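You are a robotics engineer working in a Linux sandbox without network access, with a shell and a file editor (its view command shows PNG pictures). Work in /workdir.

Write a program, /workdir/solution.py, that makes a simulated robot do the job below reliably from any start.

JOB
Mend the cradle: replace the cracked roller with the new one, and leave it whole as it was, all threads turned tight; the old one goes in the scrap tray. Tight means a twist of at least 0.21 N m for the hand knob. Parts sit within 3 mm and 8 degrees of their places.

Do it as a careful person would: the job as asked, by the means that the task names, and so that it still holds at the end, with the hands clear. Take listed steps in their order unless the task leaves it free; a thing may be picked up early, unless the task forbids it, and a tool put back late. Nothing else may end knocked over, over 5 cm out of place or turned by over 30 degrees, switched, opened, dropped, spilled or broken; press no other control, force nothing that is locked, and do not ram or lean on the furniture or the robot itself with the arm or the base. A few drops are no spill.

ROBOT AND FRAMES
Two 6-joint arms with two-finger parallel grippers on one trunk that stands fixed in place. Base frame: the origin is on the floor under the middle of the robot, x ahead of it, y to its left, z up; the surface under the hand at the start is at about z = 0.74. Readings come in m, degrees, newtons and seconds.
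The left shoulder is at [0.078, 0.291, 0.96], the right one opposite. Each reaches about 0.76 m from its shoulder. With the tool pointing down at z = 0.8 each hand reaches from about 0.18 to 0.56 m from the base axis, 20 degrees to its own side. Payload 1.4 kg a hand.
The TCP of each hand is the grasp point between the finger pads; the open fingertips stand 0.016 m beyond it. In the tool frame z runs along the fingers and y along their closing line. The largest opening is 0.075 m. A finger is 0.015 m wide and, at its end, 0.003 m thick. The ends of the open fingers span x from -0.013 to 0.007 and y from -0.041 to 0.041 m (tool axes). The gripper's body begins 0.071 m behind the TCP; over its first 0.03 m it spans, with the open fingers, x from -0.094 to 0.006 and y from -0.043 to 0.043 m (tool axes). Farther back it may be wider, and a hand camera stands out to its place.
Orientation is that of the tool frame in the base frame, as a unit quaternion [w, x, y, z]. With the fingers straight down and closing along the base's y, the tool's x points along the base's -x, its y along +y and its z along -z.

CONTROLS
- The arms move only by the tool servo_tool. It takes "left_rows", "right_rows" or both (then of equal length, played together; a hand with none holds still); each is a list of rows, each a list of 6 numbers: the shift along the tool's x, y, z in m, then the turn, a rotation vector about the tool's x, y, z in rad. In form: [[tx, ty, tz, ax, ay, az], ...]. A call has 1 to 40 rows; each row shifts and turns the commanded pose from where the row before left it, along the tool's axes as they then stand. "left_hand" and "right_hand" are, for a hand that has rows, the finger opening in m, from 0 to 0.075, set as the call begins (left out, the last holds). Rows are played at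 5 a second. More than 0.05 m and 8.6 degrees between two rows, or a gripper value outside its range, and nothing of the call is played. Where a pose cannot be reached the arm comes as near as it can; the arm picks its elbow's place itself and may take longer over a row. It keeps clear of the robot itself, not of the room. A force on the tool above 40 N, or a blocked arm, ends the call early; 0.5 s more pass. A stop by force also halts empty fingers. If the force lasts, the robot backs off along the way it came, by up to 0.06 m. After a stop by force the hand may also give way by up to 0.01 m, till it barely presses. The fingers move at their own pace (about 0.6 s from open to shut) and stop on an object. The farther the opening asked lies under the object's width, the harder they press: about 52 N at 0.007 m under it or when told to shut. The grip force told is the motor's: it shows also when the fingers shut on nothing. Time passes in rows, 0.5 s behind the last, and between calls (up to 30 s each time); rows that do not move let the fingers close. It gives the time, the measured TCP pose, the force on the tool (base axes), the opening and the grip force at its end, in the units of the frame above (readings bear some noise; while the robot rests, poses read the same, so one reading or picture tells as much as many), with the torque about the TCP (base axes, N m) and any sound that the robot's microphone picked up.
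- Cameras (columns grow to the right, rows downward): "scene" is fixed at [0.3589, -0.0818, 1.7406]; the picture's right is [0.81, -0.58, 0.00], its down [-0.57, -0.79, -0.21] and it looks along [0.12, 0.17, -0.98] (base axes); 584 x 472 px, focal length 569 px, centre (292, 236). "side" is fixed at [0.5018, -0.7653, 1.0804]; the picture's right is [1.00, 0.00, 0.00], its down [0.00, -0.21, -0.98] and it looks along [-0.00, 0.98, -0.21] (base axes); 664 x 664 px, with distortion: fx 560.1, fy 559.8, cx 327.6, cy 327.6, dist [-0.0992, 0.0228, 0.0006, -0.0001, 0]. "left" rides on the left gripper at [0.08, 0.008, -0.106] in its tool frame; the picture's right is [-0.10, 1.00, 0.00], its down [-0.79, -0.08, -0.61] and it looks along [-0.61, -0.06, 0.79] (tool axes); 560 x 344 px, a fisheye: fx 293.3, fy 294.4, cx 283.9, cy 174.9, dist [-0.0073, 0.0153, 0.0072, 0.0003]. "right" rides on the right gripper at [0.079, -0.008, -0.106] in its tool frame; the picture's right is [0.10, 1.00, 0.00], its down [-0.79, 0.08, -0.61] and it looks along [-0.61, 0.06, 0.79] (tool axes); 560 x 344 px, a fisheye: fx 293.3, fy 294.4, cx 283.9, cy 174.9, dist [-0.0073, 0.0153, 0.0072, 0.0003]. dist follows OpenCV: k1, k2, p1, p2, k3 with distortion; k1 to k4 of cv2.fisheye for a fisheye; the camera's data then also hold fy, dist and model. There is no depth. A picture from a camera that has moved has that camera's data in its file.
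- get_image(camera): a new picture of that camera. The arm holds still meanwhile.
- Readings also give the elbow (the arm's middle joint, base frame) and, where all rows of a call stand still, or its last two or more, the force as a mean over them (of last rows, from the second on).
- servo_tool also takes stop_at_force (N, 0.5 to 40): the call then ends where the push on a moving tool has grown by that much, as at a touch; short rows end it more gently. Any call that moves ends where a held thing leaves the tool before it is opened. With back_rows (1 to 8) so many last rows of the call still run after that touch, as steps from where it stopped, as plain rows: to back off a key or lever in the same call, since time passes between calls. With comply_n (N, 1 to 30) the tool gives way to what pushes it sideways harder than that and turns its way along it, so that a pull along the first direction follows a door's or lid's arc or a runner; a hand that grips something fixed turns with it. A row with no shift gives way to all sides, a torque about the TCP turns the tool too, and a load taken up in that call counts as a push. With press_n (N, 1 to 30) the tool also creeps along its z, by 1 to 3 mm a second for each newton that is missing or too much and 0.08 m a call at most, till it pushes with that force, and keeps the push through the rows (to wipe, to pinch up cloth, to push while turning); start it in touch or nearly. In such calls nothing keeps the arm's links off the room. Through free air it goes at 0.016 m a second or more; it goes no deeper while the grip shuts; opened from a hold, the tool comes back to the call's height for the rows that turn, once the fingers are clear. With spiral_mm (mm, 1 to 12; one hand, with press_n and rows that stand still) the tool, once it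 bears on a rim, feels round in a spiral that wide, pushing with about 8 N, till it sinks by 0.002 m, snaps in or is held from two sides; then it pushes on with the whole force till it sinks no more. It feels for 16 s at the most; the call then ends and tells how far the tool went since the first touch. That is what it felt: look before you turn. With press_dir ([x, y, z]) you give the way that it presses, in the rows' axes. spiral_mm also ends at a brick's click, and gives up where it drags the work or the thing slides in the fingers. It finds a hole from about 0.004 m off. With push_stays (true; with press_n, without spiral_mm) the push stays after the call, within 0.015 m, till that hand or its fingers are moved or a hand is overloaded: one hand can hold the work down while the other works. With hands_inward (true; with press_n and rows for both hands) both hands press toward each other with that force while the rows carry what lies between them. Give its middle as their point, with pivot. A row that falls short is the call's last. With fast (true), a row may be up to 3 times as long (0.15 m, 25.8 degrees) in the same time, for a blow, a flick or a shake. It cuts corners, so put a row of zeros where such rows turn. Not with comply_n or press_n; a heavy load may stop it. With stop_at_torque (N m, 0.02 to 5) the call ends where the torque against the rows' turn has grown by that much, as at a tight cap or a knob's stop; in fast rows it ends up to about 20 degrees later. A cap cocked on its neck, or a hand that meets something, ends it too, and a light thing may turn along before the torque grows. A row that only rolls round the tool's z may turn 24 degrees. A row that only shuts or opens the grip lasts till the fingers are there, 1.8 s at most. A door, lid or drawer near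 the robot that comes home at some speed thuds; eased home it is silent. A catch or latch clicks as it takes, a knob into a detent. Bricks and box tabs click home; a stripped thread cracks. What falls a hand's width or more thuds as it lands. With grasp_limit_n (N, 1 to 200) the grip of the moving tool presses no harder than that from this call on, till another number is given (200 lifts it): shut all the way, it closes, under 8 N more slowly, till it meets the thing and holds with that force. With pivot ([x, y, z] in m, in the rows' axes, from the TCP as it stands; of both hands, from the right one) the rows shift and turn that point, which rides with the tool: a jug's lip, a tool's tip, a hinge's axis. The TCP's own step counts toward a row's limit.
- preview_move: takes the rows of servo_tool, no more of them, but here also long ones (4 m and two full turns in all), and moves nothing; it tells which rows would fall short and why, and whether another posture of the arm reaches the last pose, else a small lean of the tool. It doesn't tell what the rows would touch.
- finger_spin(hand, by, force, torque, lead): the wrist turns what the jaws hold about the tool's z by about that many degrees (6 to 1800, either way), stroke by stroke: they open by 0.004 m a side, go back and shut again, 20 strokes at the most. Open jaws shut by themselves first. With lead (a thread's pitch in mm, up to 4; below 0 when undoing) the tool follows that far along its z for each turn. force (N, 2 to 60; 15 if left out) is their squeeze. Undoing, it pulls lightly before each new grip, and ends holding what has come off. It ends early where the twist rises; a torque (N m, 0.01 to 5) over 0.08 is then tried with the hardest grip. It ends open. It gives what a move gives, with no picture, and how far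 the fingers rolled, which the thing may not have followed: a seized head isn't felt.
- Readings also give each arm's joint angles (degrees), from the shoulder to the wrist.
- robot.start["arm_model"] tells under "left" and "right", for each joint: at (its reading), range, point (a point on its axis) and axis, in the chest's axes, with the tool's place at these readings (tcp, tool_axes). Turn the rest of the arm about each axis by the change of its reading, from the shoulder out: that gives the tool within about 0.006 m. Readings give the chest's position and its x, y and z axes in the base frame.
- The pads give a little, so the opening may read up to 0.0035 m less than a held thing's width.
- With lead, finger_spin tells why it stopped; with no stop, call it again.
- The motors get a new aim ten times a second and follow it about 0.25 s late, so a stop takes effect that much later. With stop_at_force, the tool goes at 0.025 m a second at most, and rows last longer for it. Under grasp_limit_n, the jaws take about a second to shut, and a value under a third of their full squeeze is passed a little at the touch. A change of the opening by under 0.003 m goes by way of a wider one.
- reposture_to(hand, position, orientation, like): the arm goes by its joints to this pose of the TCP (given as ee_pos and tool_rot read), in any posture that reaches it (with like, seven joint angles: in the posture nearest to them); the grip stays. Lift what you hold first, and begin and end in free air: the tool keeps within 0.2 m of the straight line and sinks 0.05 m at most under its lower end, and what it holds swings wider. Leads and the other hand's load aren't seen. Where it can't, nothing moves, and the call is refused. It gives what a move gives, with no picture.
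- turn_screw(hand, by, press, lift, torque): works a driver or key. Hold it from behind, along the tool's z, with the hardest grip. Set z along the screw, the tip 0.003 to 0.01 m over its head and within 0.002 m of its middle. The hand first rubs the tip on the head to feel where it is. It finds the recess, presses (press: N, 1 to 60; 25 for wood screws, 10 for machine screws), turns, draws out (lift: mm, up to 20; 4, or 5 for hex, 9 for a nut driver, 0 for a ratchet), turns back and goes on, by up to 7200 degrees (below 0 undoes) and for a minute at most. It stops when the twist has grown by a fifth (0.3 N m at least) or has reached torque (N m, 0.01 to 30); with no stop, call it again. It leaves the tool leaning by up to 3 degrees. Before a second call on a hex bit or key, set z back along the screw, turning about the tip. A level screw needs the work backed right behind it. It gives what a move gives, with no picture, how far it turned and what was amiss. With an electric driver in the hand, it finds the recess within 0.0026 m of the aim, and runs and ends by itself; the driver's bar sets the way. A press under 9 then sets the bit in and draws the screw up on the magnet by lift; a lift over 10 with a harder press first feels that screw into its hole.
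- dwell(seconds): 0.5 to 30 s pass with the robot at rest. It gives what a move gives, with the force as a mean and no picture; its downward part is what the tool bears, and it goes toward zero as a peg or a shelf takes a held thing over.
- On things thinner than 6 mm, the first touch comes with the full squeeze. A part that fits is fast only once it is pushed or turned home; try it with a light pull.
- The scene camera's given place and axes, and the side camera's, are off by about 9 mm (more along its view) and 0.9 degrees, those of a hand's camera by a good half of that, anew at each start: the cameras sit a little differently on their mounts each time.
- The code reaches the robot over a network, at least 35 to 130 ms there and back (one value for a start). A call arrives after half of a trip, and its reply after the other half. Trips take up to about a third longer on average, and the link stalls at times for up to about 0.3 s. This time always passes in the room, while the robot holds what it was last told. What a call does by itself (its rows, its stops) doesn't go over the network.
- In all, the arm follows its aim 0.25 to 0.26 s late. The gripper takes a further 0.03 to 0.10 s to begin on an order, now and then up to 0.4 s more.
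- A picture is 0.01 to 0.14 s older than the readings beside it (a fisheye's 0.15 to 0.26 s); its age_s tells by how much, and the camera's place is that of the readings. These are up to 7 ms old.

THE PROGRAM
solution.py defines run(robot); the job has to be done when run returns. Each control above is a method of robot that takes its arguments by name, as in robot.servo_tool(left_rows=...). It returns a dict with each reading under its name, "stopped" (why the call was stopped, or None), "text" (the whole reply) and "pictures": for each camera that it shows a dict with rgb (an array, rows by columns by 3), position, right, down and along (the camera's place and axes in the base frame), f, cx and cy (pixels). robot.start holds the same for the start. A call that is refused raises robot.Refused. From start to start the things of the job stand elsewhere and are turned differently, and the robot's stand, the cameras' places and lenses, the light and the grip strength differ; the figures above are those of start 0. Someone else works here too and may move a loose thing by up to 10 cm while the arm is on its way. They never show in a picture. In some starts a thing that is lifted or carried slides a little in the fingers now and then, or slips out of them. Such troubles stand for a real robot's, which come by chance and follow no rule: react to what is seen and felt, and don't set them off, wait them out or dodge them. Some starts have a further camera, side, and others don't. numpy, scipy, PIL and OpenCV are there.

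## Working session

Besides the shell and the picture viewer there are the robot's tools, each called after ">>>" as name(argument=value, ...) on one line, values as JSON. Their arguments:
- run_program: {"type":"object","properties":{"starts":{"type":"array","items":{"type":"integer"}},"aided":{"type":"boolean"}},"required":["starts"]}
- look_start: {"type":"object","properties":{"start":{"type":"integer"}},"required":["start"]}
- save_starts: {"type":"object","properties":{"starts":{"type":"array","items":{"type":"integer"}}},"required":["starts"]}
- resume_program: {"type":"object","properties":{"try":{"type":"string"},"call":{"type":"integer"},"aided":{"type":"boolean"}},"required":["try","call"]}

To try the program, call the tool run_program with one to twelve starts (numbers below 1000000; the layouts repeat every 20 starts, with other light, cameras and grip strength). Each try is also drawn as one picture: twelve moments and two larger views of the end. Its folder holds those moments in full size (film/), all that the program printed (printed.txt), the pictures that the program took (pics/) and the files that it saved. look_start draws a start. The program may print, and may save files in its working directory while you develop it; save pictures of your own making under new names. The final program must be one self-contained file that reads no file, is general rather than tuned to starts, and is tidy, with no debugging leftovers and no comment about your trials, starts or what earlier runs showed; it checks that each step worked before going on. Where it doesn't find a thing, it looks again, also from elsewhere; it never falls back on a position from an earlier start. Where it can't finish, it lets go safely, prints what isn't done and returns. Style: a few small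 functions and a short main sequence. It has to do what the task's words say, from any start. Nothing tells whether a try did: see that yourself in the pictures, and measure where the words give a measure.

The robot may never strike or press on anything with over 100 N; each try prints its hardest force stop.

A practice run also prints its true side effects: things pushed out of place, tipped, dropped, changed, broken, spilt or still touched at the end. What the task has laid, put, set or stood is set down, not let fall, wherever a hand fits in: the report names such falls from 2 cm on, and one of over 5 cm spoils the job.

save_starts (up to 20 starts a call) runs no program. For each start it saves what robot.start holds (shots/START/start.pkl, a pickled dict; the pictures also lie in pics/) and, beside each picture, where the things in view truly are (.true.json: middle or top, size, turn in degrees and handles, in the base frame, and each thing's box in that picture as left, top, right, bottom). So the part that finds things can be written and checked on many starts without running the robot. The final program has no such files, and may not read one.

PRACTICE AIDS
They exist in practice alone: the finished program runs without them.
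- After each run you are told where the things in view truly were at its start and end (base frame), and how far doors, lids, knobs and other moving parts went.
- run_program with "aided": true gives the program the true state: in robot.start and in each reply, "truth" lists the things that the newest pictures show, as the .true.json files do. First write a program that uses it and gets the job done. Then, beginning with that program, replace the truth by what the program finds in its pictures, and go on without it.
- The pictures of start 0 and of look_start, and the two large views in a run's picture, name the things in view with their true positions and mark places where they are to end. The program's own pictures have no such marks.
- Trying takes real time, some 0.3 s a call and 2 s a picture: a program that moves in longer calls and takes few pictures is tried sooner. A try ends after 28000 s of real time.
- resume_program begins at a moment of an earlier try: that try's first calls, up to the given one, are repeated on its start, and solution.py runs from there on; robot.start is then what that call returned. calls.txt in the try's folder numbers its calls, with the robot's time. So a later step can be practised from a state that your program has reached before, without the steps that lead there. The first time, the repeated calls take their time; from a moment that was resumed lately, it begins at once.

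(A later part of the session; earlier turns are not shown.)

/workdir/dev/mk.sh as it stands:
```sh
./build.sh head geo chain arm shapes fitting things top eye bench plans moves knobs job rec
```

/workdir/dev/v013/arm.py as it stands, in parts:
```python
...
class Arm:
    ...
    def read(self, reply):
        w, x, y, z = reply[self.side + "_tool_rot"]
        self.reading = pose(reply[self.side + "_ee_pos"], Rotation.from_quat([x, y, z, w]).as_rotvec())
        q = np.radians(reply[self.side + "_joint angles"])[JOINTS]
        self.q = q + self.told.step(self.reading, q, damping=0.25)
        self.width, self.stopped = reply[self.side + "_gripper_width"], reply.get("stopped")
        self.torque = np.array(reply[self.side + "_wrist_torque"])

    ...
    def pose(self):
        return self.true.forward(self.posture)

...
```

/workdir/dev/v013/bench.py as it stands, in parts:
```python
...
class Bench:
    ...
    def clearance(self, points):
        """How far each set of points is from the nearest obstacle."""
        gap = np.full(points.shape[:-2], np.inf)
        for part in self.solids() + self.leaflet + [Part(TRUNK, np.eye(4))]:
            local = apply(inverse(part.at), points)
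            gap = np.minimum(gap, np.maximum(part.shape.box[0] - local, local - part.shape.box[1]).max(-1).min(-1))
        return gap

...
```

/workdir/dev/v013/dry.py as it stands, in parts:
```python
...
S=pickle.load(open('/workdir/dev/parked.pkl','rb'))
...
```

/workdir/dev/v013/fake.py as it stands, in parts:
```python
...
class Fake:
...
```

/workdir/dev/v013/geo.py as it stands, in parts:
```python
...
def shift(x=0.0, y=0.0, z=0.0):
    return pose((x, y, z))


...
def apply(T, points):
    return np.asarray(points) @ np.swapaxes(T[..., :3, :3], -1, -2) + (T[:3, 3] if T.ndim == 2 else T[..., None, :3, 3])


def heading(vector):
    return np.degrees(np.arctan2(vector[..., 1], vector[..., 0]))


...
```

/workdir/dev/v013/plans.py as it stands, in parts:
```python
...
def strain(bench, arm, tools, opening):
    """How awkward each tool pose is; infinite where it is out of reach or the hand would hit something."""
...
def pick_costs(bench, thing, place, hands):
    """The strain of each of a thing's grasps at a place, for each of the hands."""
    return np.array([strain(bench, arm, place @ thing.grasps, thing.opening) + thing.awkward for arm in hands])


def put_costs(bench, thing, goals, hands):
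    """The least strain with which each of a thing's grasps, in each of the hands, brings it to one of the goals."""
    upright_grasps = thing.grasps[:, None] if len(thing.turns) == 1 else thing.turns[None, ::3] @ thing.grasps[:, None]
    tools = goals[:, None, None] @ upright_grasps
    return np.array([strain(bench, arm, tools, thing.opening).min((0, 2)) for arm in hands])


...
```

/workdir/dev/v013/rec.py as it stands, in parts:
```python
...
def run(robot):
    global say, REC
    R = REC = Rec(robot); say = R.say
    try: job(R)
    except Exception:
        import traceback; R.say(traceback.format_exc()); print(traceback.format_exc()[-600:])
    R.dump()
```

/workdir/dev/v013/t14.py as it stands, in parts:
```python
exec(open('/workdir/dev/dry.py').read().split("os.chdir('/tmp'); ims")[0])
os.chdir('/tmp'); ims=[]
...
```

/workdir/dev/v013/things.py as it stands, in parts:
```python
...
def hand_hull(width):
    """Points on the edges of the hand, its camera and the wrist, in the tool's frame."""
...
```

```bash
cd /workdir/dev && cat moves.py knobs.py job.py rec.py
```

```text
# ------------------------------------------------------------------ getting about

def ladder(arm, q, top):
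    """The postures straight above q, up to a height."""
    T = arm.true.forward(q)
    return [q] + arm.postures([shift(z=z) @ T for z in np.arange(top - T[2, 3], 0.003, -0.025)[::-1]], q)


def bowed(arm, start, end, inward):
    """The postures from one to another, with the tool drawn in towards the shoulder on the way."""
    across = np.linspace(start, end, 9)
    tools, bow = arm.true.forward(across), inward * np.sin(np.linspace(0, np.pi, 9))[:, None]
    tools[:, :2, 3] -= unit(tools[:, :2, 3] - arm.true.points[0, :2]) * bow
    return arm.true.solve(tools, across, beyond=0.03)[0][::2] if inward else across[::8]


def travel(bench, arm, T, chain=None, **options):
    """Bring the tool to the pose T: up, across as low as is safe, and down."""
    for other in bench.arms:
        if other is not arm and not chain:
            park(bench, other)
    goal, margin, ways = (chain or arm.true).solve(T)[0], 0.025 if bench.hands else 0.06, []
    hull = np.vstack([hand_hull(OPEN)] + [corners(placed(load.at, load.parts)) for load in bench.held(arm)])
    for level in np.arange(min(arm.pose[2, 3], T[2, 3]), 1.08, 0.012):
        up, down = ladder(arm, arm.q, level), ladder(arm, goal, level)
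        for inward in (0, 0.05, 0.1, 0.15, 0.2):
            across = bowed(arm, up[-1], down[-1], inward)
            points = apply(arm.true.forward(ndimage.zoom(across, (25 / len(across), 1), order=1)), hull)
            gap = min(bench.clearance(points).min(), points[..., 2].min() - TABLE, margin)
            ways.append((level + inward / 4 + 2000 * (margin - gap) ** 2, [*up[1:], *across, *down[::-1], goal]))
            ways[-1] += (level, inward, gap)  #D
        if min(way[0] for way in ways) < level + 0.012:
            break
    say("   travel", arm.side, np.array(min(ways, key=lambda way: way[0])[2:]) * 1000, T[:3, 3] * 1000)  #D
    arm.follow(min(ways, key=lambda way: way[0])[1], **options)
    say("      arrived", err(arm.pose, T)) if bench.held(arm) else 0  #D


def park(bench, arm):
    """Fold an arm to its side, out of the other's way and out of the scene camera's view."""
    if not arm.parked:
        shoulder = arm.told.points[0]
        T = shift(*shoulder[:2], 1.02) @ yawed(80 * np.sign(shoulder[1])) @ shift(0.22) @ pointing(0)
        travel(bench, arm, T, arm.told)
        arm.parked = True


def viewpoint(bench, arm, point, back, extra=0, yaw=0, lean=0):
    """A tool pose from which the hand's camera sees a point, tilted no more than the reach asks for."""
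    target = shift(*point)
    tools = np.array([target @ pointing(arm.true.azimuth(target), tilt + extra, lean) @ yawed(yaw * share) @ shift(z=-back)
                      for share in (1, 0.6, 0.3) for tilt in range(0, 60, 3)])
    tools[:, 2, 3] = tools[:, 2, 3].clip(TABLE + 0.15)
    q, ok = arm.true.solve(tools)
    ok &= (q[:, 2] > 0.5) & (bench.clearance(apply(tools, hand_hull(OPEN))) > 0.04)
    return tools[np.argmax(ok)] if ok.any() else None


def calibrate(bench, arm):
    """Learn how the arm really stands, from up to six pictures of the cradle; tells whether the arm is of use."""
    arm.true, cradle, shots = Chain(bench.robot.start, arm.side), bench.cradle.at, []
    for x, *way in ((0, 0.13, 5, 0, 0), (0, 0.1, 0, 0, -15), (0.06, 0.11, 0, 45, 0), (-0.05, 0.08, 10, 70, 0),
                    (0, 0.1, 25, 0, 15), (-0.05, 0.09, 10, -70, 0), (0.05, 0.14, 15, -40, 10), (0, 0.16, 15, 35, -10)):
        T = viewpoint(bench, arm, apply(cradle, [x, 0, DECK]), *way)
        if T is not None and len(shots) < 6:
            travel(bench, arm, T)
            shots.append((arm.posture, picture(bench.robot, arm.side)))
    if len(shots) < 4:
        return False
    arm.mount = find_mount(arm, [shot for _, shot in shots])
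    model, sightings, worst = bench.model(bench.cradle), [], np.inf
    for q, shot in shots:
        view, expected = hand_view(arm, shot, arm.true.forward(q)), cradle
        if not sightings:
            expected = spot(view, model, heading(cradle[:, 0]) + np.arange(-12, 13, 4), around(cradle, 0.08))[0][1]
        found = fit(view, expected, model, (0.02, 0.02, 0.02, 5, 5, 5), span=45)
        say("   cal %.2f" % found.share(), err(found.pose, cradle))  #D
        globals()["shot"](view, found)  #D
        if found.share() > 0.55:
            sightings.append((q, cradle @ inverse(found.pose) @ arm.true.forward(q)))
            worst = fit_joints(arm, sightings)
    say("calib", arm.side, len(sightings), round(worst, 1), np.degrees(arm.true.rest - arm.told.rest), arm.true.base[:3, 3] * 1000)  #D
    if len(sightings) < 4 or worst > 12:
        raise Trouble(f"the {arm.side} hand's pictures of the cradle do not agree")
    return True


def seek(bench, thing, lost):
    """Look for a lost thing with the hands' cameras: over where it was last, then all round."""
    outlooks = [(arm, apply(shift(*arm.true.points[0, :2], TABLE) @ yawed(angle), [reach, 0, 0]))
                for arm in bench.hands or bench.arms for reach in (0.35, 0.55) for angle in (0, -35, 35, -70, 70)]
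    if thing.at is not None:
        last = np.r_[thing.at[:2, 3], TABLE]
        outlooks = sorted(outlooks + [(arm, last) for arm in bench.hands], key=lambda outlook: np.linalg.norm(outlook[1] - last))
    for arm, point in outlooks:
        T = viewpoint(bench, arm, point, 0.2)
        if T is not None:
            travel(bench, arm, T, opening=OPEN)
            view = hand_view(arm, picture(bench.robot, arm.side), arm.pose)
            view.hiding += bench.leaflet + [Part(TRUNK, np.eye(4))] + bench.solids(lost + [bench.tray])
            bench.find(view, thing, 0.4, lost)
            if thing not in lost:
                return
    raise Trouble(f"the {thing.name} is nowhere to be seen")


# ------------------------------------------------------------------ taking, laying and fitting things

def reach_for(bench, arm, thing, grasp):
    """Bring the open fingers round a thing, looking at it on the way."""
    travel(bench, arm, thing.pose @ grasp @ shift(z=-0.06), opening=thing.opening)
    bench.look(arm, thing, span=45)
    arm.land(thing.pose @ grasp @ shift(z=-0.028), within=0.004)
    bench.look(arm, thing)
    arm.land(thing.pose @ grasp, tries=3)


def take(bench, arm, thing, grasp):
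    say("take", thing.name, arm.side, grasp[:3, 3] * 1000, "tool z", (thing.pose @ grasp)[:3, 2], versus(bench, thing))  #D
    reach_for(bench, arm, thing, grasp)
    arm.grip(0)
    say("   width", arm.width, versus(bench, thing))  #D
    check_grip(arm, thing)
    thing.at, thing.holder = inverse(grasp), arm
    lifted = shift(z=0.035) @ arm.pose
    arm.rise(0.035, step=0.005)
    say("   risen", err(arm.pose, lifted))  #D
    arm.land(lifted, within=0.004, lever=0.1, tries=3)
    bench.look(arm)
    say("   lifted", versus(bench, thing))  #D


def let_go(arm, thing):
    arm.release(thing.opening)
    arm.follow(arm.line(arm.pose @ shift(z=-0.035)))


def best_turn(bench, thing, goals):
    """The goal, turned in a way that makes no difference to the thing, that suits the hand that holds it best."""
    goals = goals[:, None] @ thing.turns
    return best_of(strain(bench, thing.holder, goals @ inverse(thing.at), thing.opening), f"put the {thing.name} there")


def set_down(bench, thing, place):
    """Lower a held thing onto a place right under it and let go."""
    arm = thing.holder
    arm.land(shift(z=0.012) @ place @ inverse(thing.at), within=0.004, tries=2)
    arm.settle(0.03)
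    check_grip(arm, thing)
    thing.pass_to(None)
    thing.at = upright(thing.at, thing.at[2, 3])
    let_go(arm, thing)
    say("   laid", thing.name, "dz %.1f" % ((thing.at[2, 3] - place[2, 3]) * 1000), versus(bench, thing))  #D


def lay(bench, thing, place):
    travel(bench, thing.holder, shift(z=0.03) @ place @ inverse(thing.at))
    set_down(bench, thing, place)


def lay_aside(bench, thing):
    """Lay a held thing on the free place that suits its hand best."""
    places, costs = free_places(bench, thing)
    places = places[:, None] @ thing.turns[::3]
    costs = costs[:, None] + strain(bench, thing.holder, places @ inverse(thing.at), thing.opening)
    lay(bench, thing, places[best_of(costs, f"put the {thing.name} aside")])


def bring_near(bench, thing, goals):
    """Move a thing to a free place from which some hand can take it to one of the goals."""
    picks, puts = pick_costs(bench, thing, thing.pose, bench.hands), put_costs(bench, thing, goals, bench.hands)
    hand, grasp = best_of(picks, f"reach the {thing.name}")
    take(bench, bench.hands[hand], thing, thing.grasps[grasp])
    places, costs = free_places(bench, thing)
    ways = np.transpose(np.unravel_index(np.argsort(puts + thing.awkward, axis=None)[:20], puts.shape))
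    costs = costs + np.min([puts[hand, grasp] + strain(bench, bench.hands[hand], places @ thing.grasps[grasp], thing.opening)
                            for hand, grasp in ways], axis=0)
    best = np.argsort(costs)[:300]
    places = places[best, None] @ thing.turns[::3]
    costs = costs[best, None] + strain(bench, thing.holder, places @ inverse(thing.at), thing.opening)
    lay(bench, thing, places[best_of(costs, f"bring the {thing.name} nearer")])


def carry_costs(bench, thing, goals):
    return pick_costs(bench, thing, thing.pose, bench.hands) + put_costs(bench, thing, goals, bench.hands)


def fetch(bench, thing, goals):
    """Take a thing so that the same hand can bring it to one of the goals."""
    costs = carry_costs(bench, thing, goals)
    if not np.isfinite(costs).any():
        bring_near(bench, thing, goals)
        costs = carry_costs(bench, thing, goals)
    hand, grasp = best_of(costs, f"carry the {thing.name} to its place")
    take(bench, bench.hands[hand], thing, thing.grasps[grasp])


def wiggle(arm, radius):
    """Feel round for a hole while leaning on it lightly."""
    centre = shift(z=-0.003) @ arm.pose
    arm.follow(arm.postures([shift(*xy) @ centre for xy in [*circle(radius / 2, 8), *circle(radius, 12), (0, 0), (0, 0)]]))


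def insert(bench, thing, turn):
    """Fit a held thing into its seat in the cradle."""
    arm, (clear, mouth, seated), lever = thing.holder, thing.heights, np.linalg.norm(thing.feet[0])

    def over_seat(height):
        return shift(z=height) @ bench.seat(thing) @ turn @ inverse(thing.at)

    def heights():
        return (apply(thing.pose, thing.feet) - apply(bench.seat(thing) @ turn, thing.feet))[:, 2]

    travel(bench, arm, over_seat(clear + 0.02))
    bench.look(arm, bench.cradle, span=30)
    arm.land(over_seat(clear + 0.008), within=0.003, lever=lever)
    for _ in range(5):
        for height, within in ((clear, 0.002), (mouth, 0.001)):
            bench.look(arm, bench.cradle)
            arm.land(over_seat(height), within, lever, tries=6)
        say("   above", err(thing.pose, bench.seat(thing) @ turn), "true", in_cradle(bench, thing))  #D
        for radius in (0, 0.004):
            if radius:
                wiggle(arm, radius)
            arm.settle(mouth + 0.01)
            bench.look(arm, bench.cradle)
            say("   down", radius, heights() * 1000, "true", in_cradle(bench, thing))  #D
            if heights().max() < seated:
                return
        arm.rise(clear + 0.004 - heights().min())
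    raise Trouble(f"the {thing.name} does not go into its place")

# ------------------------------------------------------------------ the hand knobs

def arc(arm, axis, tilt, start, end, step, rise=0.0):
    """The postures that take the fingers round a knob from one heading to another."""
    shares = np.linspace(0, 1, int(np.ceil(abs(end - start) / step)) + 1)[1:]
    return arm.postures([shift(z=rise * s) @ axis @ knob_grasps([start + (end - start) * s], [tilt])[0] for s in shares])


def knob_axis(knob):
    return shift(*knob.pose[:3, 3])


def swing(knob, strokes, start, end):
    """Open the fingers and take them round the knob to the start of a stroke."""
    arm, axis, step = strokes.arm, knob_axis(knob), np.interp(strokes.tilt, [0, 25], [20, 9])
    arm.follow(arc(arm, shift(z=0.007) @ axis, strokes.tilt, start, start + (end - start) / 100, step)
               + arc(arm, shift(z=0.007) @ axis, strokes.tilt, start, end, step), opening=knob.opening, pace=20)
    arm.land(axis @ knob_grasps([end], [strokes.tilt])[0], within=0.003, tries=3)


def engage(bench, knob, strokes, end):
    """Bring the open fingers round a knob on its stud, at this end of the strokes."""
    middle = (strokes.low + strokes.high) / 2
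    reach_for(bench, strokes.arm, knob, inverse(knob.pose) @ knob_axis(knob) @ knob_grasps([middle], [strokes.tilt])[0])
    swing(knob, strokes, middle, end)


def comes_off(arm):
    """Whether the knob follows a light pull."""
    before = arm.pose
    arm.rise(0.008, step=0.004)
    say("   pull %.1f" % ((arm.pose[2, 3] - before[2, 3]) * 1000))  #D
    if arm.pose[2, 3] - before[2, 3] > 0.004:
        return True
    arm.follow(arm.line(before, 0.004))
    return False


def unscrew(bench, knob):
    """Turn a knob off its stud and lay it on the table."""
    if knob.holder is bench.cradle:
        strokes = plan_strokes(bench, knob)
        arm, span = strokes.arm, strokes.high - strokes.low
        engage(bench, knob, strokes, strokes.low)
        for _ in range(int(10 * 360 / span)):
            rise = PITCH * span / 360 * (knob.at[2, 3] < STUD - 0.005)
            arm.follow(arc(arm, knob_axis(knob), strokes.tilt, strokes.low, strokes.high, 15, rise), opening=0, pace=20)
            check_grip(arm, knob)
            knob.at = shift(z=rise) @ knob.at
            say("   stroke", arm.width, err(arm.pose, knob_axis(knob) @ knob_grasps([strokes.high], [strokes.tilt])[0]), "true", in_cradle(bench, knob))  #D
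            if knob.at[2, 3] > DECK + 5.4 * PITCH and comes_off(arm):
                break
            swing(knob, strokes, strokes.high, strokes.low)
        else:
            raise Trouble("a hand knob does not come off")
        knob.at, knob.holder = inverse(knob_grasps([0], [strokes.tilt])[0]), arm
        arm.rise(0.015)
        bench.look(arm)
        lay_aside(bench, knob)


def tighten(bench, knob, strokes):
    """Turn a knob that the fingers are round down its stud: in long strokes, then in small steps till the twist
    has grown well past what the job asks for."""
    arm, now, turned, twists = strokes.arm, strokes.high, 0, [0.08]
    while turned < 9 * 360:
        if now < strokes.low + 4 and twists[-1] < np.median(twists) + 0.1:
            swing(knob, strokes, now, strokes.high)
            now = strokes.high
        step = np.clip((knob.at[2, 3] - DECK) / PITCH * 360 - 540, 4, max(4, now - strokes.low)) if not arm.stopped else 4
        options = {"stop_at_torque": 0.6} if step > 4 else {}
        if arm.opening:
            arm.grip(0)
        arm.follow(arc(arm, knob_axis(knob), strokes.tilt, now, now - step, 8, -PITCH * step / 360), **options)
        check_grip(arm, knob)
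        lag = (heading(arm.pose[:, 1]) + 90 - now + step + 90) % 360 - 90
        step -= lag if arm.stopped else 0
        now, turned, knob.at = now - step, turned + step, shift(z=max(-PITCH * step / 360, DECK - knob.at[2, 3])) @ knob.at
        twists.append(arm.torque[2])
        say("   stroke %.0f now %.0f lag %.1f" % (step, now, lag), arm.width, arm.torque, "true", in_cradle(bench, knob), versus(bench, bench.cradle))  #D
        if twists[-1] > np.median(twists) + 0.3 and lag > 4:
            return let_go(arm, knob)
    raise Trouble("a hand knob does not get tight")


def screw_on(bench, knob):
    """Put a knob back on its stud and tighten it."""
    strokes = plan_strokes(bench, knob)
    if knob.holder is bench.cradle:
        engage(bench, knob, strokes, strokes.high)
    else:
        grasps = knob_grasps(range(0, 360, 15), [strokes.tilt])
        grasp = best_of(strain(bench, strokes.arm, knob.pose @ grasps, knob.opening), "reach the hand knob")
        take(bench, strokes.arm, knob, grasps[grasp])
        insert(bench, knob, yawed(strokes.high + 90 - heading((bench.seat(knob) @ inverse(knob.at))[:, 1])))
        knob.at, knob.holder = shift(z=6.4 * PITCH) @ bench.seats[knob], bench.cradle
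    tighten(bench, knob, strokes)

# ------------------------------------------------------------------ the job

def get_ready(bench):
    """Find the things, calibrate the arms that can get at the cradle and keep a place free for the frame."""
    bench.survey()
    hands = [arm for arm in bench.arms if np.linalg.norm((bench.cradle.at[:3, 3] - arm.told.points[0])[:2]) < 0.66]
    bench.hands = [arm for arm in hands if calibrate(bench, arm)]
    if not bench.hands:
        raise Trouble("the cradle is out of reach")
    bench.kept = grown(under(placed(plan_aside(bench, bench.frame)[2], bench.frame.parts)), 0.02)


def lay_new_roller_ready(bench):
    """If the new roller can only be had by an awkward grasp, lay it where it can be taken well."""
    goals = shift(z=0.02) @ bench.seat(bench.new)[None]
    say("   direct %.1f" % carry_costs(bench, bench.new, goals).min())  #D
    if carry_costs(bench, bench.new, goals).min() > 5:
        bring_near(bench, bench.new, goals)


def lift_frame_off(bench):
    if bench.frame.holder is bench.cradle:
        arm, grasp, _ = plan_aside(bench, bench.frame)
        take(bench, arm, bench.frame, grasp)
        lay_aside(bench, bench.frame)


def in_tray(bench):
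    return (abs((inverse(bench.tray.at) @ bench.old.pose)[:2, 3]) < 0.04).all()


def scrap_old_roller(bench):
    old = bench.old
    if in_tray(bench):
        return
    spots = np.array([shift(x, y, old.height + 0.004) for x, y in ((0, 0), (-0.015, 0), (0.015, 0))])
    fetch(bench, old, bench.tray.at @ spots)
    index, turn = best_turn(bench, old, bench.tray.at @ spots)
    place = spots[index] @ old.turns[turn]
    travel(bench, old.holder, shift(z=0.06) @ bench.tray.at @ place @ inverse(old.at))
    bench.look(old.holder, bench.tray, span=45)
    set_down(bench, old, bench.tray.at @ place)


def put_back(bench, thing):
    """Fit the new roller or the frame into the cradle."""
    fetch(bench, thing, bench.seat(thing)[None])
    arm = thing.holder
    insert(bench, thing, thing.turns[best_turn(bench, thing, bench.seat(thing)[None])[1]])
    thing.at, thing.holder = bench.seats[thing], bench.cradle
    let_go(arm, thing)
    say("   put", in_cradle(bench, thing))  #D


def recover(bench):
    """Get both hands empty and clear, and look at the table anew."""
    for arm in bench.arms:
        if arm.parked:
            continue
        for load in bench.held(arm):
            if not load.width[0] < arm.width < load.width[1]:
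                load.pass_to(None)
        if not bench.held(arm) and not arm.opening:
            arm.release(min(OPEN, arm.width + 0.014))
        arm.rise(0.03)
        for load in bench.held(arm):
            lay_aside(bench, load)
    bench.survey()


def attempt(bench, step, *arguments):
    """Do a step; after trouble, recover and do it again."""
    for tries_left in range(4, -1, -1):
        try:
            say("STEP", step.__name__)  #D
            if tries_left < 4:
                recover(bench)
            return step(bench, *arguments)
        except Trouble as trouble:
            say("TROUBLE", trouble)  #D
            if not tries_left:
                raise


def job(robot):
    bench = Bench(robot)
    attempt(bench, get_ready)
    attempt(bench, lay_new_roller_ready)
    for knob in bench.knobs:
        attempt(bench, unscrew, knob)
    attempt(bench, lift_frame_off)
    attempt(bench, scrap_old_roller)
    attempt(bench, put_back, bench.new)
    attempt(bench, put_back, bench.frame)
    for knob in bench.knobs[::-1]:
        attempt(bench, screw_on, knob)
    for arm in bench.hands:
        park(bench, arm)


import pickle, glob, os
np.set_printoptions(precision=2, suppress=True, linewidth=200)
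REPLAY = None
class Rec:
    def __init__(s, robot):
        s.robot = robot; s.start = robot.start; s.Refused = robot.Refused; s.notes = []; s.truth = {}; s.t = 0; s.n = 0; s.old = []
        if REPLAY:
            s.old = pickle.load(open(f"/workdir/runs/{REPLAY[0]}/log.pkl", "rb"))[:REPLAY[1] + 1]; s.start = s.old[0][2]
        s.log = [("start", {}, s.start)]
        s.take(s.start)
    def take(s, r):
        s.t = r.get("time_s", s.t)
        if "truth" in r: s.truth = r["truth"]
        if "left_ee_pos" in r: s.last = r
    def __getattr__(s, name):
        def call(**kw):
            s.n += 1
            if s.n < len(s.old):
                n0, kw0, r2 = s.old[s.n]; assert n0 == name, f"replay differs at {s.n}: {n0} {name}"
                s.log.append(s.old[s.n]); r = dict(r2)
                if r.get("pictures"): r["pictures"] = {c: {**p, "rgb": cv2.imdecode(p["rgb"], 1)} for c, p in r["pictures"].items()}
                s.take(r); return r
            r = getattr(s.robot, name)(**kw); s.take(r)
            r2 = dict(r)
            if r.get("pictures"):
                r2["pictures"] = {c: {**p, "rgb": cv2.imencode(".png", p["rgb"], [cv2.IMWRITE_PNG_COMPRESSION, 1])[1]} for c, p in r["pictures"].items()}
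            s.log.append((name, kw, r2))
            if r.get("stopped"): s.say("STOP", r["stopped"])
            return r
        return call
    def say(s, *a):
        s.notes.append(f"[{s.n} {s.t:.0f}s] " + " ".join(str(x) for x in a))
    def dump(s):
        pickle.dump(s.log, open("log.pkl", "wb")); pickle.dump(FITS, open("fits.pkl", "wb")); open("notes.txt", "w").write("\n".join(s.notes) + "\n")
def things(R, name): return [t for t in R.truth if t["name"] == name]
def err(A, B): return np.r_[(A[:3, 3] - B[:3, 3]) * 1000, np.degrees(rotvec(A @ inverse(B)))]
def true_of(bench, thing, T=None):
    names = {"cradle": "roller cradle", "new roller": "roller"}
    c = things(REC, names.get(thing.name, thing.name))
    if not c: return None
    T = thing.pose if T is None else T
    return min(c, key=lambda t: np.linalg.norm(np.array(t["centre"]) - T[:3, 3]))
def versus(bench, thing, T=None):
    T = thing.pose if T is None else T
    t = true_of(bench, thing, T)
    if t is None: return ""
    return "| truth-me %s yaw %.0f foot %.3f tilt %s" % (((np.array(t["centre"][:2]) - T[:2, 3]) * 1000).round(), (t["yaw"] - heading(T[:, 1]) + 180) % 180 - 90, t["foot_top_z"][0], t["tilt"])
def in_cradle(bench, thing):
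    t, c = true_of(bench, thing), true_of(bench, bench.cradle)
    if t is None or c is None: return ""
    yaw = c["yaw"] + 180 * round((heading(bench.cradle.at[:, 0]) - c["yaw"]) / 180)
    p = apply(inverse(shift(*c["centre"][:2], TABLE) @ yawed(yaw) @ bench.seats[thing]), t["centre"]) - [0, 0, {"hand knob": .008, "keeper frame": .015}.get(thing.name, 0)]
    return "%s yaw %.0f tilt %s" % ((p * 1000).round(1), (t["yaw"] - c["yaw"] + 90) % 180 - 90, t["tilt"])
FITS = []
def shot(view, found):
    parts = placed(inverse(view.pose) @ found.pose, found.parts); hiding = placed(inverse(view.pose), view.hiding)
    uv = [view.pixels(visible_outline(view, p, parts + list(hiding))[0]) for p in parts if p.paint]
    FITS.append((REC.n, np.vstack(uv).astype(np.float32)))
def run(robot):
    global say, REC
    R = REC = Rec(robot); say = R.say
    try: job(R)
    except Exception:
        import traceback; R.say(traceback.format_exc()); print(traceback.format_exc()[-600:])
    R.dump()
```

View /workdir/start0/pics/000_scene.png

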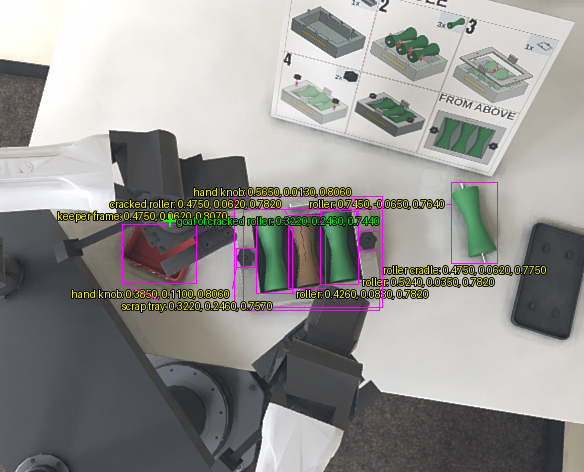

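```bash
cd /workdir; ls runs | tail -30; cat dev/dry.py dev/hz.py dev/u4.py dev/ov.py dev/ex11.py
```

```text
007_start2
007_start3
007_start4
007_start5
007_start7
007_start9
008_start2
008_start4
009_start11
009_start19
009_start2
009_start6
010_start2
011_start6
012_start10
012_start16
012_start4
012_start6
013_start0
013_start1
013_start11
013_start12
013_start17
013_start2
013_start3
013_start5
013_start7
013_start9
014_start2
015_start2
# planner dry run: real scene picture, kinematic arms, no hand looks
import sys,time,os
exec(open('/workdir/dev/fake.py').read().split("if __name__")[0])
S=pickle.load(open('/workdir/dev/parked.pkl','rb'))
def grid(ims,cols,name='/workdir/v/a.png'):
    while len(ims)%cols: ims.append(ims[0]*0)
    cv2.imwrite(name,np.vstack([np.hstack(ims[i:i+cols]) for i in range(0,len(ims),cols)]))
Bench.look=lambda *a,**k:None
calibrate=lambda b,a:True
check_grip=lambda *a:None
Arm.settle=lambda s,d:s.follow(s.line(shift(z=-(d-.018 if d==.03 else d-.010))@s.pose))
Arm.land=lambda s,T,**k:s.follow(s.line(T))
comes_off=lambda a:True
tighten=lambda b,k,s:let_go(s.arm,k)
_ins=insert
def insert(b,t,turn,*a):
    travel(b,t.holder,shift(z=.04)@b.seat(t)@turn@inverse(t.at)); t.holder.land(b.seat(t)@turn@inverse(t.at))
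def attempt(b,step,*a):
    global B; B=b; say('STEP',step.__name__); step(b,*a)
    for t in b.held(None):
        cv2.polylines(IM(),[np.array(cells(apply(t.at,corners(t.parts[:1])[:5]))).T[:,::-1].astype(np.int32)],True,(0,0,255),1)
def IM():
    global im
    if im is None:
        v=View(F.start['pictures']['scene']); im=np.nan_to_num(v.sample(F.start['pictures']['scene']['rgb'].astype(np.float32),apply(inverse(v.pose),GRID+TABLE*UP)))[...,::-1].astype(np.uint8).copy()
        im[B.bare]=im[B.bare]*[1,1,.6]
        for p in B.leaflet: cv2.polylines(im,[np.array(cells(apply(p.at,[[-.24,0,0],[.24,0,0],[.24,.3,0],[-.24,.3,0]]))).T[:,::-1].astype(np.int32)],True,(255,0,0),1)
    return im
os.chdir('/tmp'); ims=[]
for i in map(int,sys.argv[2:]):
    F=Fake(i); im=None
    if i in S: F.start['pictures']['scene']=S[i][0]
    t=time.time(); run(F); N=open('notes.txt').read().split('\n')
    if sys.argv[1]=='v': print('\n'.join(N))
    else: print(i,'%.0fs'%(time.time()-t),' '.join(x.split('] ')[1].strip().replace('plan ','').replace('the ','').replace('strokes','S').replace('hand knob','K').replace('keeper frame','F').replace('to its place','').replace('roller','R')+';' for x in N if any(k in x for k in(' plan ','strokes ','direct')) and '] ' in x))
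    ims.append(cv2.putText(IM()[::-1,::-1][20:260,60:420].copy(),str(i),(3,14),0,.5,(0,0,255),1))
grid(ims,5 if len(ims)>12 else 4)
# harness: source of a build, replayed on a run's log
import pickle,sys,types
class Stop(BaseException): pass
def boot(src='/workdir/solution.py'):
    g=types.ModuleType('sol'); sys.modules['sol']=g; exec(open(src).read(),g.__dict__); return g
def replay(g,run,upto=10**6):
    class Rb:
        start=None; Refused=KeyError
        def __getattr__(s,n):
            def f(**k): raise Stop
            return f
    g.REPLAY=(run,upto); R=g.REC=g.Rec(Rb()); g.say=R.say; g.FITS.clear()
    try: g.job(R)
    except Stop: pass
    except g.Trouble as t: print('trouble',t)
    return R
import pickle,sys,numpy as np,re
np.set_printoptions(precision=1,suppress=True,linewidth=200)
run=sys.argv[1]; L=pickle.load(open(f'/workdir/runs/{run}/log.pkl','rb'))
for i in range(int(sys.argv[2]),int(sys.argv[3])):
    n,kw,r=L[i]
    if n!='servo_tool': print(i,n); continue
    side='left' if 'left_rows' in kw else 'right'; rows=np.array(kw[side+'_rows'])
    print(i,side,len(rows),{k:v for k,v in kw.items() if 'rows' not in k},r['time_s'],np.array(r[side+'_joint angles'])[[0,1,3,4,5,6]],'F',np.array(r[side+'_wrist_force']),'w %.1f'%(r[side+'_gripper_width']*1000),'|',r['text'].split('time_s')[0][:int(sys.argv[4]) if len(sys.argv)>4 else 200].replace('\n',' '))
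# overlay the logged fits: python ov.py run call call ...
exec(open('/workdir/dev/dv.py').read())
run=sys.argv[1]; L=pickle.load(open(f'/workdir/runs/{run}/log.pkl','rb')); F=pickle.load(open(f'/workdir/runs/{run}/fits.pkl','rb')); ims=[]
sc=1.5 if len(sys.argv)<=8 else 1
for n in map(int,sys.argv[2:]):
    p=list(L[n][2]['pictures'].values())[0]; im=cv2.resize(cv2.imdecode(p['rgb'],1)[...,::-1],None,fx=sc,fy=sc,interpolation=cv2.INTER_CUBIC)
    for k,(m,uv) in enumerate([f for f in F if f[0]==n]):
        for u in uv: cv2.circle(im,tuple(((u+.5)*sc*16-8).astype(int)),14,[(0,0,255),(255,255,0)][k%2],-1,cv2.LINE_AA,4)
    ims.append(cv2.putText(im,str(n),(5,15),0,.6,(0,0,255),2))
grid(ims,2 if sc>1 else 3)
def job(robot):
    bench = Bench(robot); bench.survey(); arm = bench.arms[0]; cradle = bench.cradle.at; model = bench.model(bench.cradle)
    def snap(tag):
        shot = picture(robot, "left"); v = View(shot); tool = v.pose @ arm.mount; view = hand_view(arm, shot, tool)
        f = fit(view, spot(view, model, heading(cradle[:, 0]) + np.arange(-8, 9, 4), around(cradle, 0.09))[0][1], model, (0.02, 0.02, 0.02, 5, 5, 5), span=45)
        say(tag, "%.2f" % f.share(), "read", tool[:3, 3] * 1000, "true-read", err(cradle @ inverse(f.pose) @ tool, tool), shot["age_s"])
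    def dwell(s):
        arm.read(robot.dwell(seconds=s)); say("   dwell", arm.reading[:3, 3] * 1000, np.degrees(arm.q - arm.aim))
    Ts = [viewpoint(bench, arm, apply(cradle, [x, 0, DECK]), *way) for x, *way in ((0, 0.13, 5, 0, 0), (0, 0.1, 0, 0, -15), (0.06, 0.11, 0, 45, 0))]
    for T in Ts: travel(bench, arm, T)
    say("   end", arm.reading[:3, 3] * 1000, np.degrees(arm.q - arm.aim), np.degrees(arm.q))
    for k in range(7): snap("a")
    for k in range(5): dwell(0.5); snap("b")
    dwell(3); snap("c"); snap("c")
    travel(bench, arm, Ts[1]); travel(bench, arm, shift(z=0.01) @ Ts[2]); arm.land(Ts[2], tries=1)
    say("   end", arm.reading[:3, 3] * 1000, np.degrees(arm.q - arm.aim))
    for k in range(3): snap("d")
    for k in range(3): dwell(0.5); snap("e")
    travel(bench, arm, Ts[1]); travel(bench, arm, Ts[2]); arm.play([arm.aim] * 6)
    say("   end", arm.reading[:3, 3] * 1000, np.degrees(arm.q - arm.aim))
    for k in range(2): snap("f")
    for k in range(2): dwell(0.5); snap("g")
```

```bash
cd /workdir/runs; grep -h -E "above|down 0|STEP screw_on|STEP put_back" 013_start5/notes.txt 012_start*/notes.txt 013_start1/notes.txt | cut -c1-150 | head -70; cat ../dev/fake.py | head -50
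```

```text
[232 581s] STEP put_back
[252 621s]    above [-0.25 -0.28 18.64 -0.01 -0.15  0.  ] true [-0.3 -1.  16.5] yaw 0 tilt 12
[257 625s]    down 0 [1.37 0.48] true [ 0.3  1.  -0.5] yaw 0 tilt 11
[260 630s] STEP put_back
[282 672s]    above [-0.54  0.18 25.74  0.27  0.14  0.07] true [ 1.6  1.6 26. ] yaw 0 tilt 0
[288 677s]    down 0 [0.39 3.33] true [-0.3 -1.   2. ] yaw 0 tilt 1
[291 682s] STEP screw_on
[308 712s]    above [ 0.52 -0.6  17.12  0.2  -0.05  0.01] true [-0.2 -0.5 16. ] yaw -61 tilt 1
[311 714s]    down 0 [13.66 13.69] true [-0.5 -1.4 13. ] yaw -61 tilt 1
[314 720s]    down 0.004 [13.93 13.56] true [-3.6 -4.6 13. ] yaw -62 tilt 2
[319 727s]    above [ 0.52  0.21 18.5  -0.19 -0.12 -0.03] true [ 0.8 -0.8 18. ] yaw -61 tilt 1
[322 729s]    down 0 [13.43 13.54] true [ 1.1  0.2 13. ] yaw -61 tilt 0
[325 735s]    down 0.004 [7.76 7.73] true [0.1 0.5 7. ] yaw -64 tilt 0
[597 1121s] STEP screw_on
[619 1163s]    above [-0.63  0.72 16.5   0.19  0.1  -0.02] true [ 1.4  1.1 18. ] yaw -57 tilt 3
[621 1164s]    down 0 [15.49 15.69] true [-0.1 -0.5 16. ] yaw -57 tilt 2
[624 1170s]    down 0.004 [12.47 12.48] true [-2.4  2.4 14. ] yaw -57 tilt 2
[629 1178s]    above [ 0.68 -0.65 18.53 -0.33 -0.13  0.15] true [-0.1 -0.5 20. ] yaw -57 tilt 2
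[631 1178s]    down 0 [17.53 17.36] true [-2.4 -0.8 18. ] yaw -57 tilt 1
[634 1185s]    down 0.004 [12.35 12.23] true [-5.5  2.3 13. ] yaw -57 tilt 1
[644 1203s]    above [ 0.16 -0.4  20.26  0.1  -0.07  0.01] true [-0.1 -0.5 22. ] yaw -57 tilt 2
[648 1206s]    down 0 [6.27 5.66] true [-0.1 -0.5  7. ] yaw -56 tilt 0
[175 433s] STEP put_back
[193 468s]    above [ 0.79 -0.17 16.88  0.03 -0.14  0.14] true [ 0.1 -1.  15.5] yaw 0 tilt 10
[202 482s]    above [-0.92  0.1  17.11  0.06  0.26 -0.03] true [-0.   0.  12.5] yaw 1 tilt 4
[210 489s] STEP put_back
[227 522s]    above [ 0.45 -0.3  24.53  0.01 -0.17 -0.15] true [ 0.2 -2.  19. ] yaw 0 tilt 0
[240 542s]    above [ 0.17  0.24 23.84 -0.04  0.04  0.24] true [-0.  0. 19.] yaw 0 tilt 1
[257 569s]    above [-0.1  -1.32 25.48 -0.17 -0.01 -0.12] true [-3.1  0.7 19. ] yaw 0 tilt 0
[265 582s]    above [ 0.01 -0.36 24.8  -0.17  0.19 -0.25] true [-2.  -0.2 19. ] yaw -1 tilt 0
[278 604s]    above [-0.98  0.5  24.8   0.28  0.13  0.1 ] true [-2.1  0.8 19. ] yaw 0 tilt 1
[291 628s]    above [ 0.4   0.22 22.82  0.15 -0.06 -0.09] true [ 0.1 -1.  17. ] yaw 0 tilt 0
[299 640s] STEP put_back
[314 674s] STEP put_back
[335 719s]    above [ 0.1   0.6  24.13 -0.05 -0.05  0.12] true [ 2.1 -0.8 22. ] yaw 0 tilt 3
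[341 725s]    down 0.9 true [-0.  0.  0.] yaw 0 tilt 0
[345 729s] STEP screw_on
[358 751s]    above [-0.49 -0.55 18.19  0.15  0.06 -0.06] true [-0.6 -0.2 18. ] yaw -34 tilt 0
[370 767s] STEP screw_on
[394 817s]    above [ 0.13 -0.06 18.03  0.18  0.02  1.24] true [-0.4  0.1 18. ] yaw -2 tilt 1
[167 391s] STEP put_back
[186 427s]    above [-1.23 -0.51 16.44  0.01  0.17 -0.12] true [-0.6 -0.8  7.5] yaw 0 tilt 1
[196 443s]    above [-0.02  0.65 17.47 -0.    0.24  0.  ] true [0.6 0.8 5.5] yaw 0 tilt 2
[205 457s]    above [ 0.16 -0.67 17.24 -0.1   0.08 -0.14] true [0.6 0.8 4.5] yaw -1 tilt 1
[215 472s]    above [ 0.26 -0.38 17.8  -0.06  0.23 -0.05] true [0.6 0.8 5.5] yaw -1 tilt 2
[224 486s]    above [ 0.59 -0.26 18.08 -0.18 -0.18 -0.06] true [0.6 0.8 5.5] yaw -1 tilt 1
[238 509s]    above [ 0.49 -1.58 17.28 -0.1  -0.18 -0.1 ] true [0.6 0.8 2.5] yaw -1 tilt 2
[244 519s] STEP put_back
[269 564s]    above [-0.41  0.03 15.99 -0.04  0.01 -0.07] true [ 0.   0.  12.5] yaw 0 tilt 12
[280 579s]    above [ 0.64 -0.47 17.86 -0.08 -0.32 -0.12] true [ 1.1 -2.  14.5] yaw 0 tilt 12
[289 589s]    above [ 0.45  0.66 17.63 -0.23 -0.01  0.35] true [ 2.2 -0.3 14.5] yaw 0 tilt 12
[300 606s]    above [-0.48 -0.47 16.93 -0.02 -0.14  0.14] true [ 0.2 -1.4 14.5] yaw 0 tilt 12
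[308 615s]    above [ 0.88  0.04 17.66  0.1  -0.2  -0.04] true [ 1.6 -1.1 14.5] yaw 0 tilt 12
[317 627s] STEP put_back
[321 634s] STEP put_back
[324 643s] STEP put_back
[325 643s] STEP put_back
[326 643s] STEP put_back
[199 503s] STEP put_back
[222 557s]    above [-1.75 -0.69 14.85 -0.26  0.18  0.03] true [0.3 1.4 8.5] yaw 1 tilt 48
[231 569s] STEP put_back
[248 609s]    above [-0.2  -0.84 24.24 -0.04  0.01 -0.1 ] true [-0.3  2.2 24. ] yaw 0 tilt 0
[257 617s] STEP screw_on
[274 650s]    above [ 0.54 -0.2  18.85 -0.06 -0.15  0.14] true [-0.5  1.6 18. ] yaw -41 tilt 1
[283 664s]    above [ 0.07  0.28 16.75  0.07  0.17  0.16] true [-0.5  1.6 17. ] yaw -41 tilt 1
[345 898s] STEP screw_on
[365 935s]    above [ 2.41 -1.15 20.68 -0.35 -0.83 -0.1 ] true [-1.2  1.  21. ] yaw 87 tilt 1
[177 465s] STEP put_back
[198 505s]    above [-0.48  0.48 22.45 -0.09  0.05  0.01] true [ 1.3  0.6 17.5] yaw -1 tilt 14
[205 516s] STEP put_back
# kinematic stand-in for syntax checks
import pickle,sys,json,glob,numpy as np
exec(open('/workdir/solution.py').read())
class Fake:
    class Refused(Exception): pass
    def __init__(s,i):
        s.start=pickle.load(open(f'/workdir/shots/{i}/start.pkl','rb')); s.r=dict(s.start); s.ch={k:Chain(s.start,k) for k in('left','right')}
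        T={}
        for f in glob.glob(f'/workdir/shots/{i}/pics/*.true.json'):
            d=json.load(open(f)); d=d['things'] if isinstance(d,dict) else d
            for t in d: T[(t['name'],str(t.get('centre')))]=t
        s.r['truth']=s.start['truth']=list(T.values()); s.q={k:c.rest.copy() for k,c in s.ch.items()}; s.T={k:c.tool.copy() for k,c in s.ch.items()}; s.r['stopped']=None
    def servo_tool(s,**kw):
        for k in s.ch:
            rows=kw.get(k+'_rows')
            if rows:
                assert len(rows)<=40
                for r in rows:
                    m=3 if kw.get('fast') else 1
                    assert np.linalg.norm(r[:3])<.05*m and np.linalg.norm(r[3:])<.15*m,r
                    s.T[k]=s.T[k]@pose(r[:3],r[3:]); c,ok=s.ch[k].solve(s.T[k],s.q[k],beyond=.1); assert ok
                    s.q[k]=np.clip(s.q[k],c-np.radians([.4,2,1,1.5,1,1]),c+np.radians([.5,1.6,1.2,1.2,1.1,1]))
                T=s.ch[k].forward(s.q[k]); x,y,z,w=Rotation.from_matrix(T[:3,:3]).as_quat()
                s.r={**s.r,k+'_ee_pos':T[:3,3].tolist(),k+'_tool_rot':[w,x,y,z],k+'_joint angles':np.degrees(np.insert(s.q[k],2,0)).tolist(),'time_s':s.r['time_s']+.2*len(rows)+.6,'pictures':{}}
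        return s.r
    def get_image(s,camera): return {'pictures':{camera:s.start['pictures'][camera]}}
if __name__=='__main__':
    import os; os.chdir('/tmp'); run(Fake(int(sys.argv[1]))); print(open('notes.txt').read())
```

```bash
cd /workdir/dev; ./mk.sh; time python dry.py s 1 3 17
```

```text
1 16s put F aside 2.3; direct 2.2; turn K 2.3; S left 35 -85.0 35.0; put K aside 2.4; turn K 0.0; S left 0 -125.0 55.0; put K aside 0.6; put F aside 2.3; put F aside 2.3; carry cracked R  3.4; put cracked R there 0.5; carry new R  2.3; put new R there 1.1; carry F  0.0; put F there 0.0; turn K 0.0; S left 0 -125.0 55.0; reach K 0.0; turn K 2.3; S left 35 -85.0 35.0; reach K 1.2;
3 19s put F aside 3.1; direct 7.2; reach new R 5.7; bring new R nearer 4.5; turn K 5.6; S left 35 -55.0 5.0; put K aside 2.3; turn K 0.0; S left 0 -125.0 55.0; put K aside 0.7; put F aside 3.1; put F aside 2.8; carry cracked R  3.6; put cracked R there 0.6; carry new R  1.1; put new R there 0.6; carry F  0.6; put F there 0.3; turn K 0.0; S left 0 -125.0 55.0; reach K 0.0; turn K 5.6; S left 35 -55.0 5.0; reach K 1.3;
17 18s put F aside 4.8; direct 1.8; turn K 2.1; S right 30 -40.0 80.0; put K aside 2.5; turn K 0.2; S right 5 -65.0 115.0; put K aside 0.9; put F aside 4.8; put F aside 3.8; carry cracked R  11.1; put cracked R there 4.4; carry new R  1.8; put new R there 0.9; carry F  2.1; put F there 1.1; turn K 0.2; S right 5 -65.0 115.0; reach K 0.2; turn K 2.1; S right 30 -40.0 80.0; reach K 1.0;
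real	0m53.923s
user	0m56.163s
sys	0m0.652s
```

```bash
cd /workdir/dev; cat > w1.py <<'E'
import sys
src=open('/workdir/dev/dry.py').read().split("os.chdir('/tmp')")[0]
exec(src)
os.chdir('/tmp')
class Done(BaseException): pass
def scrap_old_roller(b):
    old=b.old
    spots = np.array([shift(x, y, old.height + 0.004) for x, y in ((0, 0), (-0.015, 0), (0.015, 0))])
    p=pick_costs(b,old,old.pose,b.hands); u=put_costs(b,old,b.tray.at@spots,b.hands)
    ways = np.array(list(product((0, -0.018, 0.018, -0.034, 0.034), (0, -15, 15, -30, 30, -42, 42, -54, 54),(-90, 90), (0, 15, 25, 35, 45))))
    print('cradle',b.cradle.at[:3,3],heading(b.cradle.at[:,0]),'tray',b.tray.at[:3,3],heading(b.tray.at[:,0]),[a.side for a in b.hands])
    for y in (0,-.018,.018,-.034,.034):
        m=ways[:,0]==y; c=(p+u)[:,m]; h,i=np.unravel_index(np.argmin(c),c.shape); print(y,'best',ways[m][i],h,p[:,m][h,i].round(1),u[:,m][h,i].round(1),'minpick',p[:,m].min().round(1),'minput',u[:,m].min().round(1))
    h=0;m=(ways[:,0]==0)&(ways[:,1]==0); T=old.pose@old.grasps[m]; hull=hand_hull(.043)
    for t,w in zip(T,ways[m]):
        pts=apply(t,hull[np.linalg.norm(hull,axis=1)>.045]); g=b.clearance(pts[:,None]); print(w,(g.min()*1000).round(1),hull[np.linalg.norm(hull,axis=1)>.045][g.argmin()],strain(b,b.hands[0],t[None],.043))
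    raise Done
for i in map(int,sys.argv[1:]):
    F=Fake(i); im=None; F.start['pictures']['scene']=S[i][0]
    try: run(F)
    except Done: pass
E
python w1.py 1 17
```

```text
cradle [0.46 0.1  0.74] 158.5546619572154 tray [0.24 0.28 0.74] 96.47925283246923 ['left', 'right']
0 best [ 0. 15. 90. 15.] 0 1.9 7.1 minpick 0.5 minput 6.2
-0.018 best [ -0.02   0.   -90.     0.  ] 0 1.5 3.7 minpick 1.3 minput 3.4
0.018 best [ 0.02  0.   90.    0.  ] 0 1.5 3.8 minpick 1.3 minput 3.4
-0.034 best [ -0.03   0.   -90.     0.  ] 0 2.9 0.5 minpick 2.9 minput 0.5
0.034 best [ 0.03  0.   90.    0.  ] 0 2.9 0.6 minpick 2.9 minput 0.5
[  0.   0. -90.   0.] 11.5 [-0.04  0.02 -0.03] [0.72]
[  0.   0. -90.  15.] 21.2 [-0.04  0.02 -0.03] [0.5]
[  0.   0. -90.  25.] 18.5 [ 0.01  0.05 -0.05] [0.85]
[  0.   0. -90.  35.] 12.3 [ 0.01  0.05 -0.05] [2.14]
[  0.   0. -90.  45.] 4.9 [ 0.01  0.05 -0.05] [6.87]
[ 0.  0. 90.  0.] 11.5 [-0.04  0.02 -0.03] [0.72]
[ 0.  0. 90. 15.] 21.2 [-0.04  0.02 -0.03] [0.5]
[ 0.  0. 90. 25.] 18.5 [ 0.01  0.05 -0.05] [0.85]
[ 0.  0. 90. 35.] 12.3 [ 0.01  0.05 -0.05] [1.76]
[ 0.  0. 90. 45.] 4.9 [ 0.01  0.05 -0.05] [3.78]
cradle [ 0.49 -0.07  0.74] 141.20948403012017 tray [0.19 0.2  0.74] 107.36056220175169 ['left', 'right']
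0 best [  0.   0. -90.   0.] 0 inf inf minpick 0.5 minput 6.2
-0.018 best [-0.02 15.   90.   25.  ] 0 4.5 8.0 minpick 1.3 minput 4.7
0.018 best [  0.02   0.   -90.     0.  ] 0 inf inf minpick 1.3 minput 4.7
-0.034 best [-0.03 15.   90.   25.  ] 0 5.8 6.3 minpick 3.4 minput 3.4
0.034 best [  0.03  15.   -90.    25.  ] 0 6.7 4.4 minpick 3.4 minput 3.4
[  0.   0. -90.   0.] 11.5 [-0.04  0.02 -0.03] [inf]
[  0.   0. -90.  15.] 21.2 [-0.04  0.02 -0.03] [inf]
[  0.   0. -90.  25.] 18.5 [ 0.01  0.05 -0.05] [inf]
[  0.   0. -90.  35.] 12.3 [ 0.01  0.05 -0.05] [inf]
[  0.   0. -90.  45.] 4.9 [ 0.01  0.05 -0.05] [inf]
[ 0.  0. 90.  0.] 11.5 [-0.04  0.02 -0.03] [inf]
[ 0.  0. 90. 15.] 21.2 [-0.04  0.02 -0.03] [inf]
[ 0.  0. 90. 25.] 18.5 [ 0.01  0.05 -0.05] [inf]
[ 0.  0. 90. 35.] 12.3 [ 0.01  0.05 -0.05] [inf]
[ 0.  0. 90. 45.] 4.9 [ 0.01  0.05 -0.05] [inf]
```

```bash
cd /workdir/dev; grep -l spiral *.py; grep -h -i -E "spiral" ex*.py exlib.py | cut -c1-220 | head; cd ../runs; grep -l -i spiral */calls.txt | head; grep -h -i "spiral" */notes.txt | cut -c1-300 | head -20
```

```text
(no output)
```

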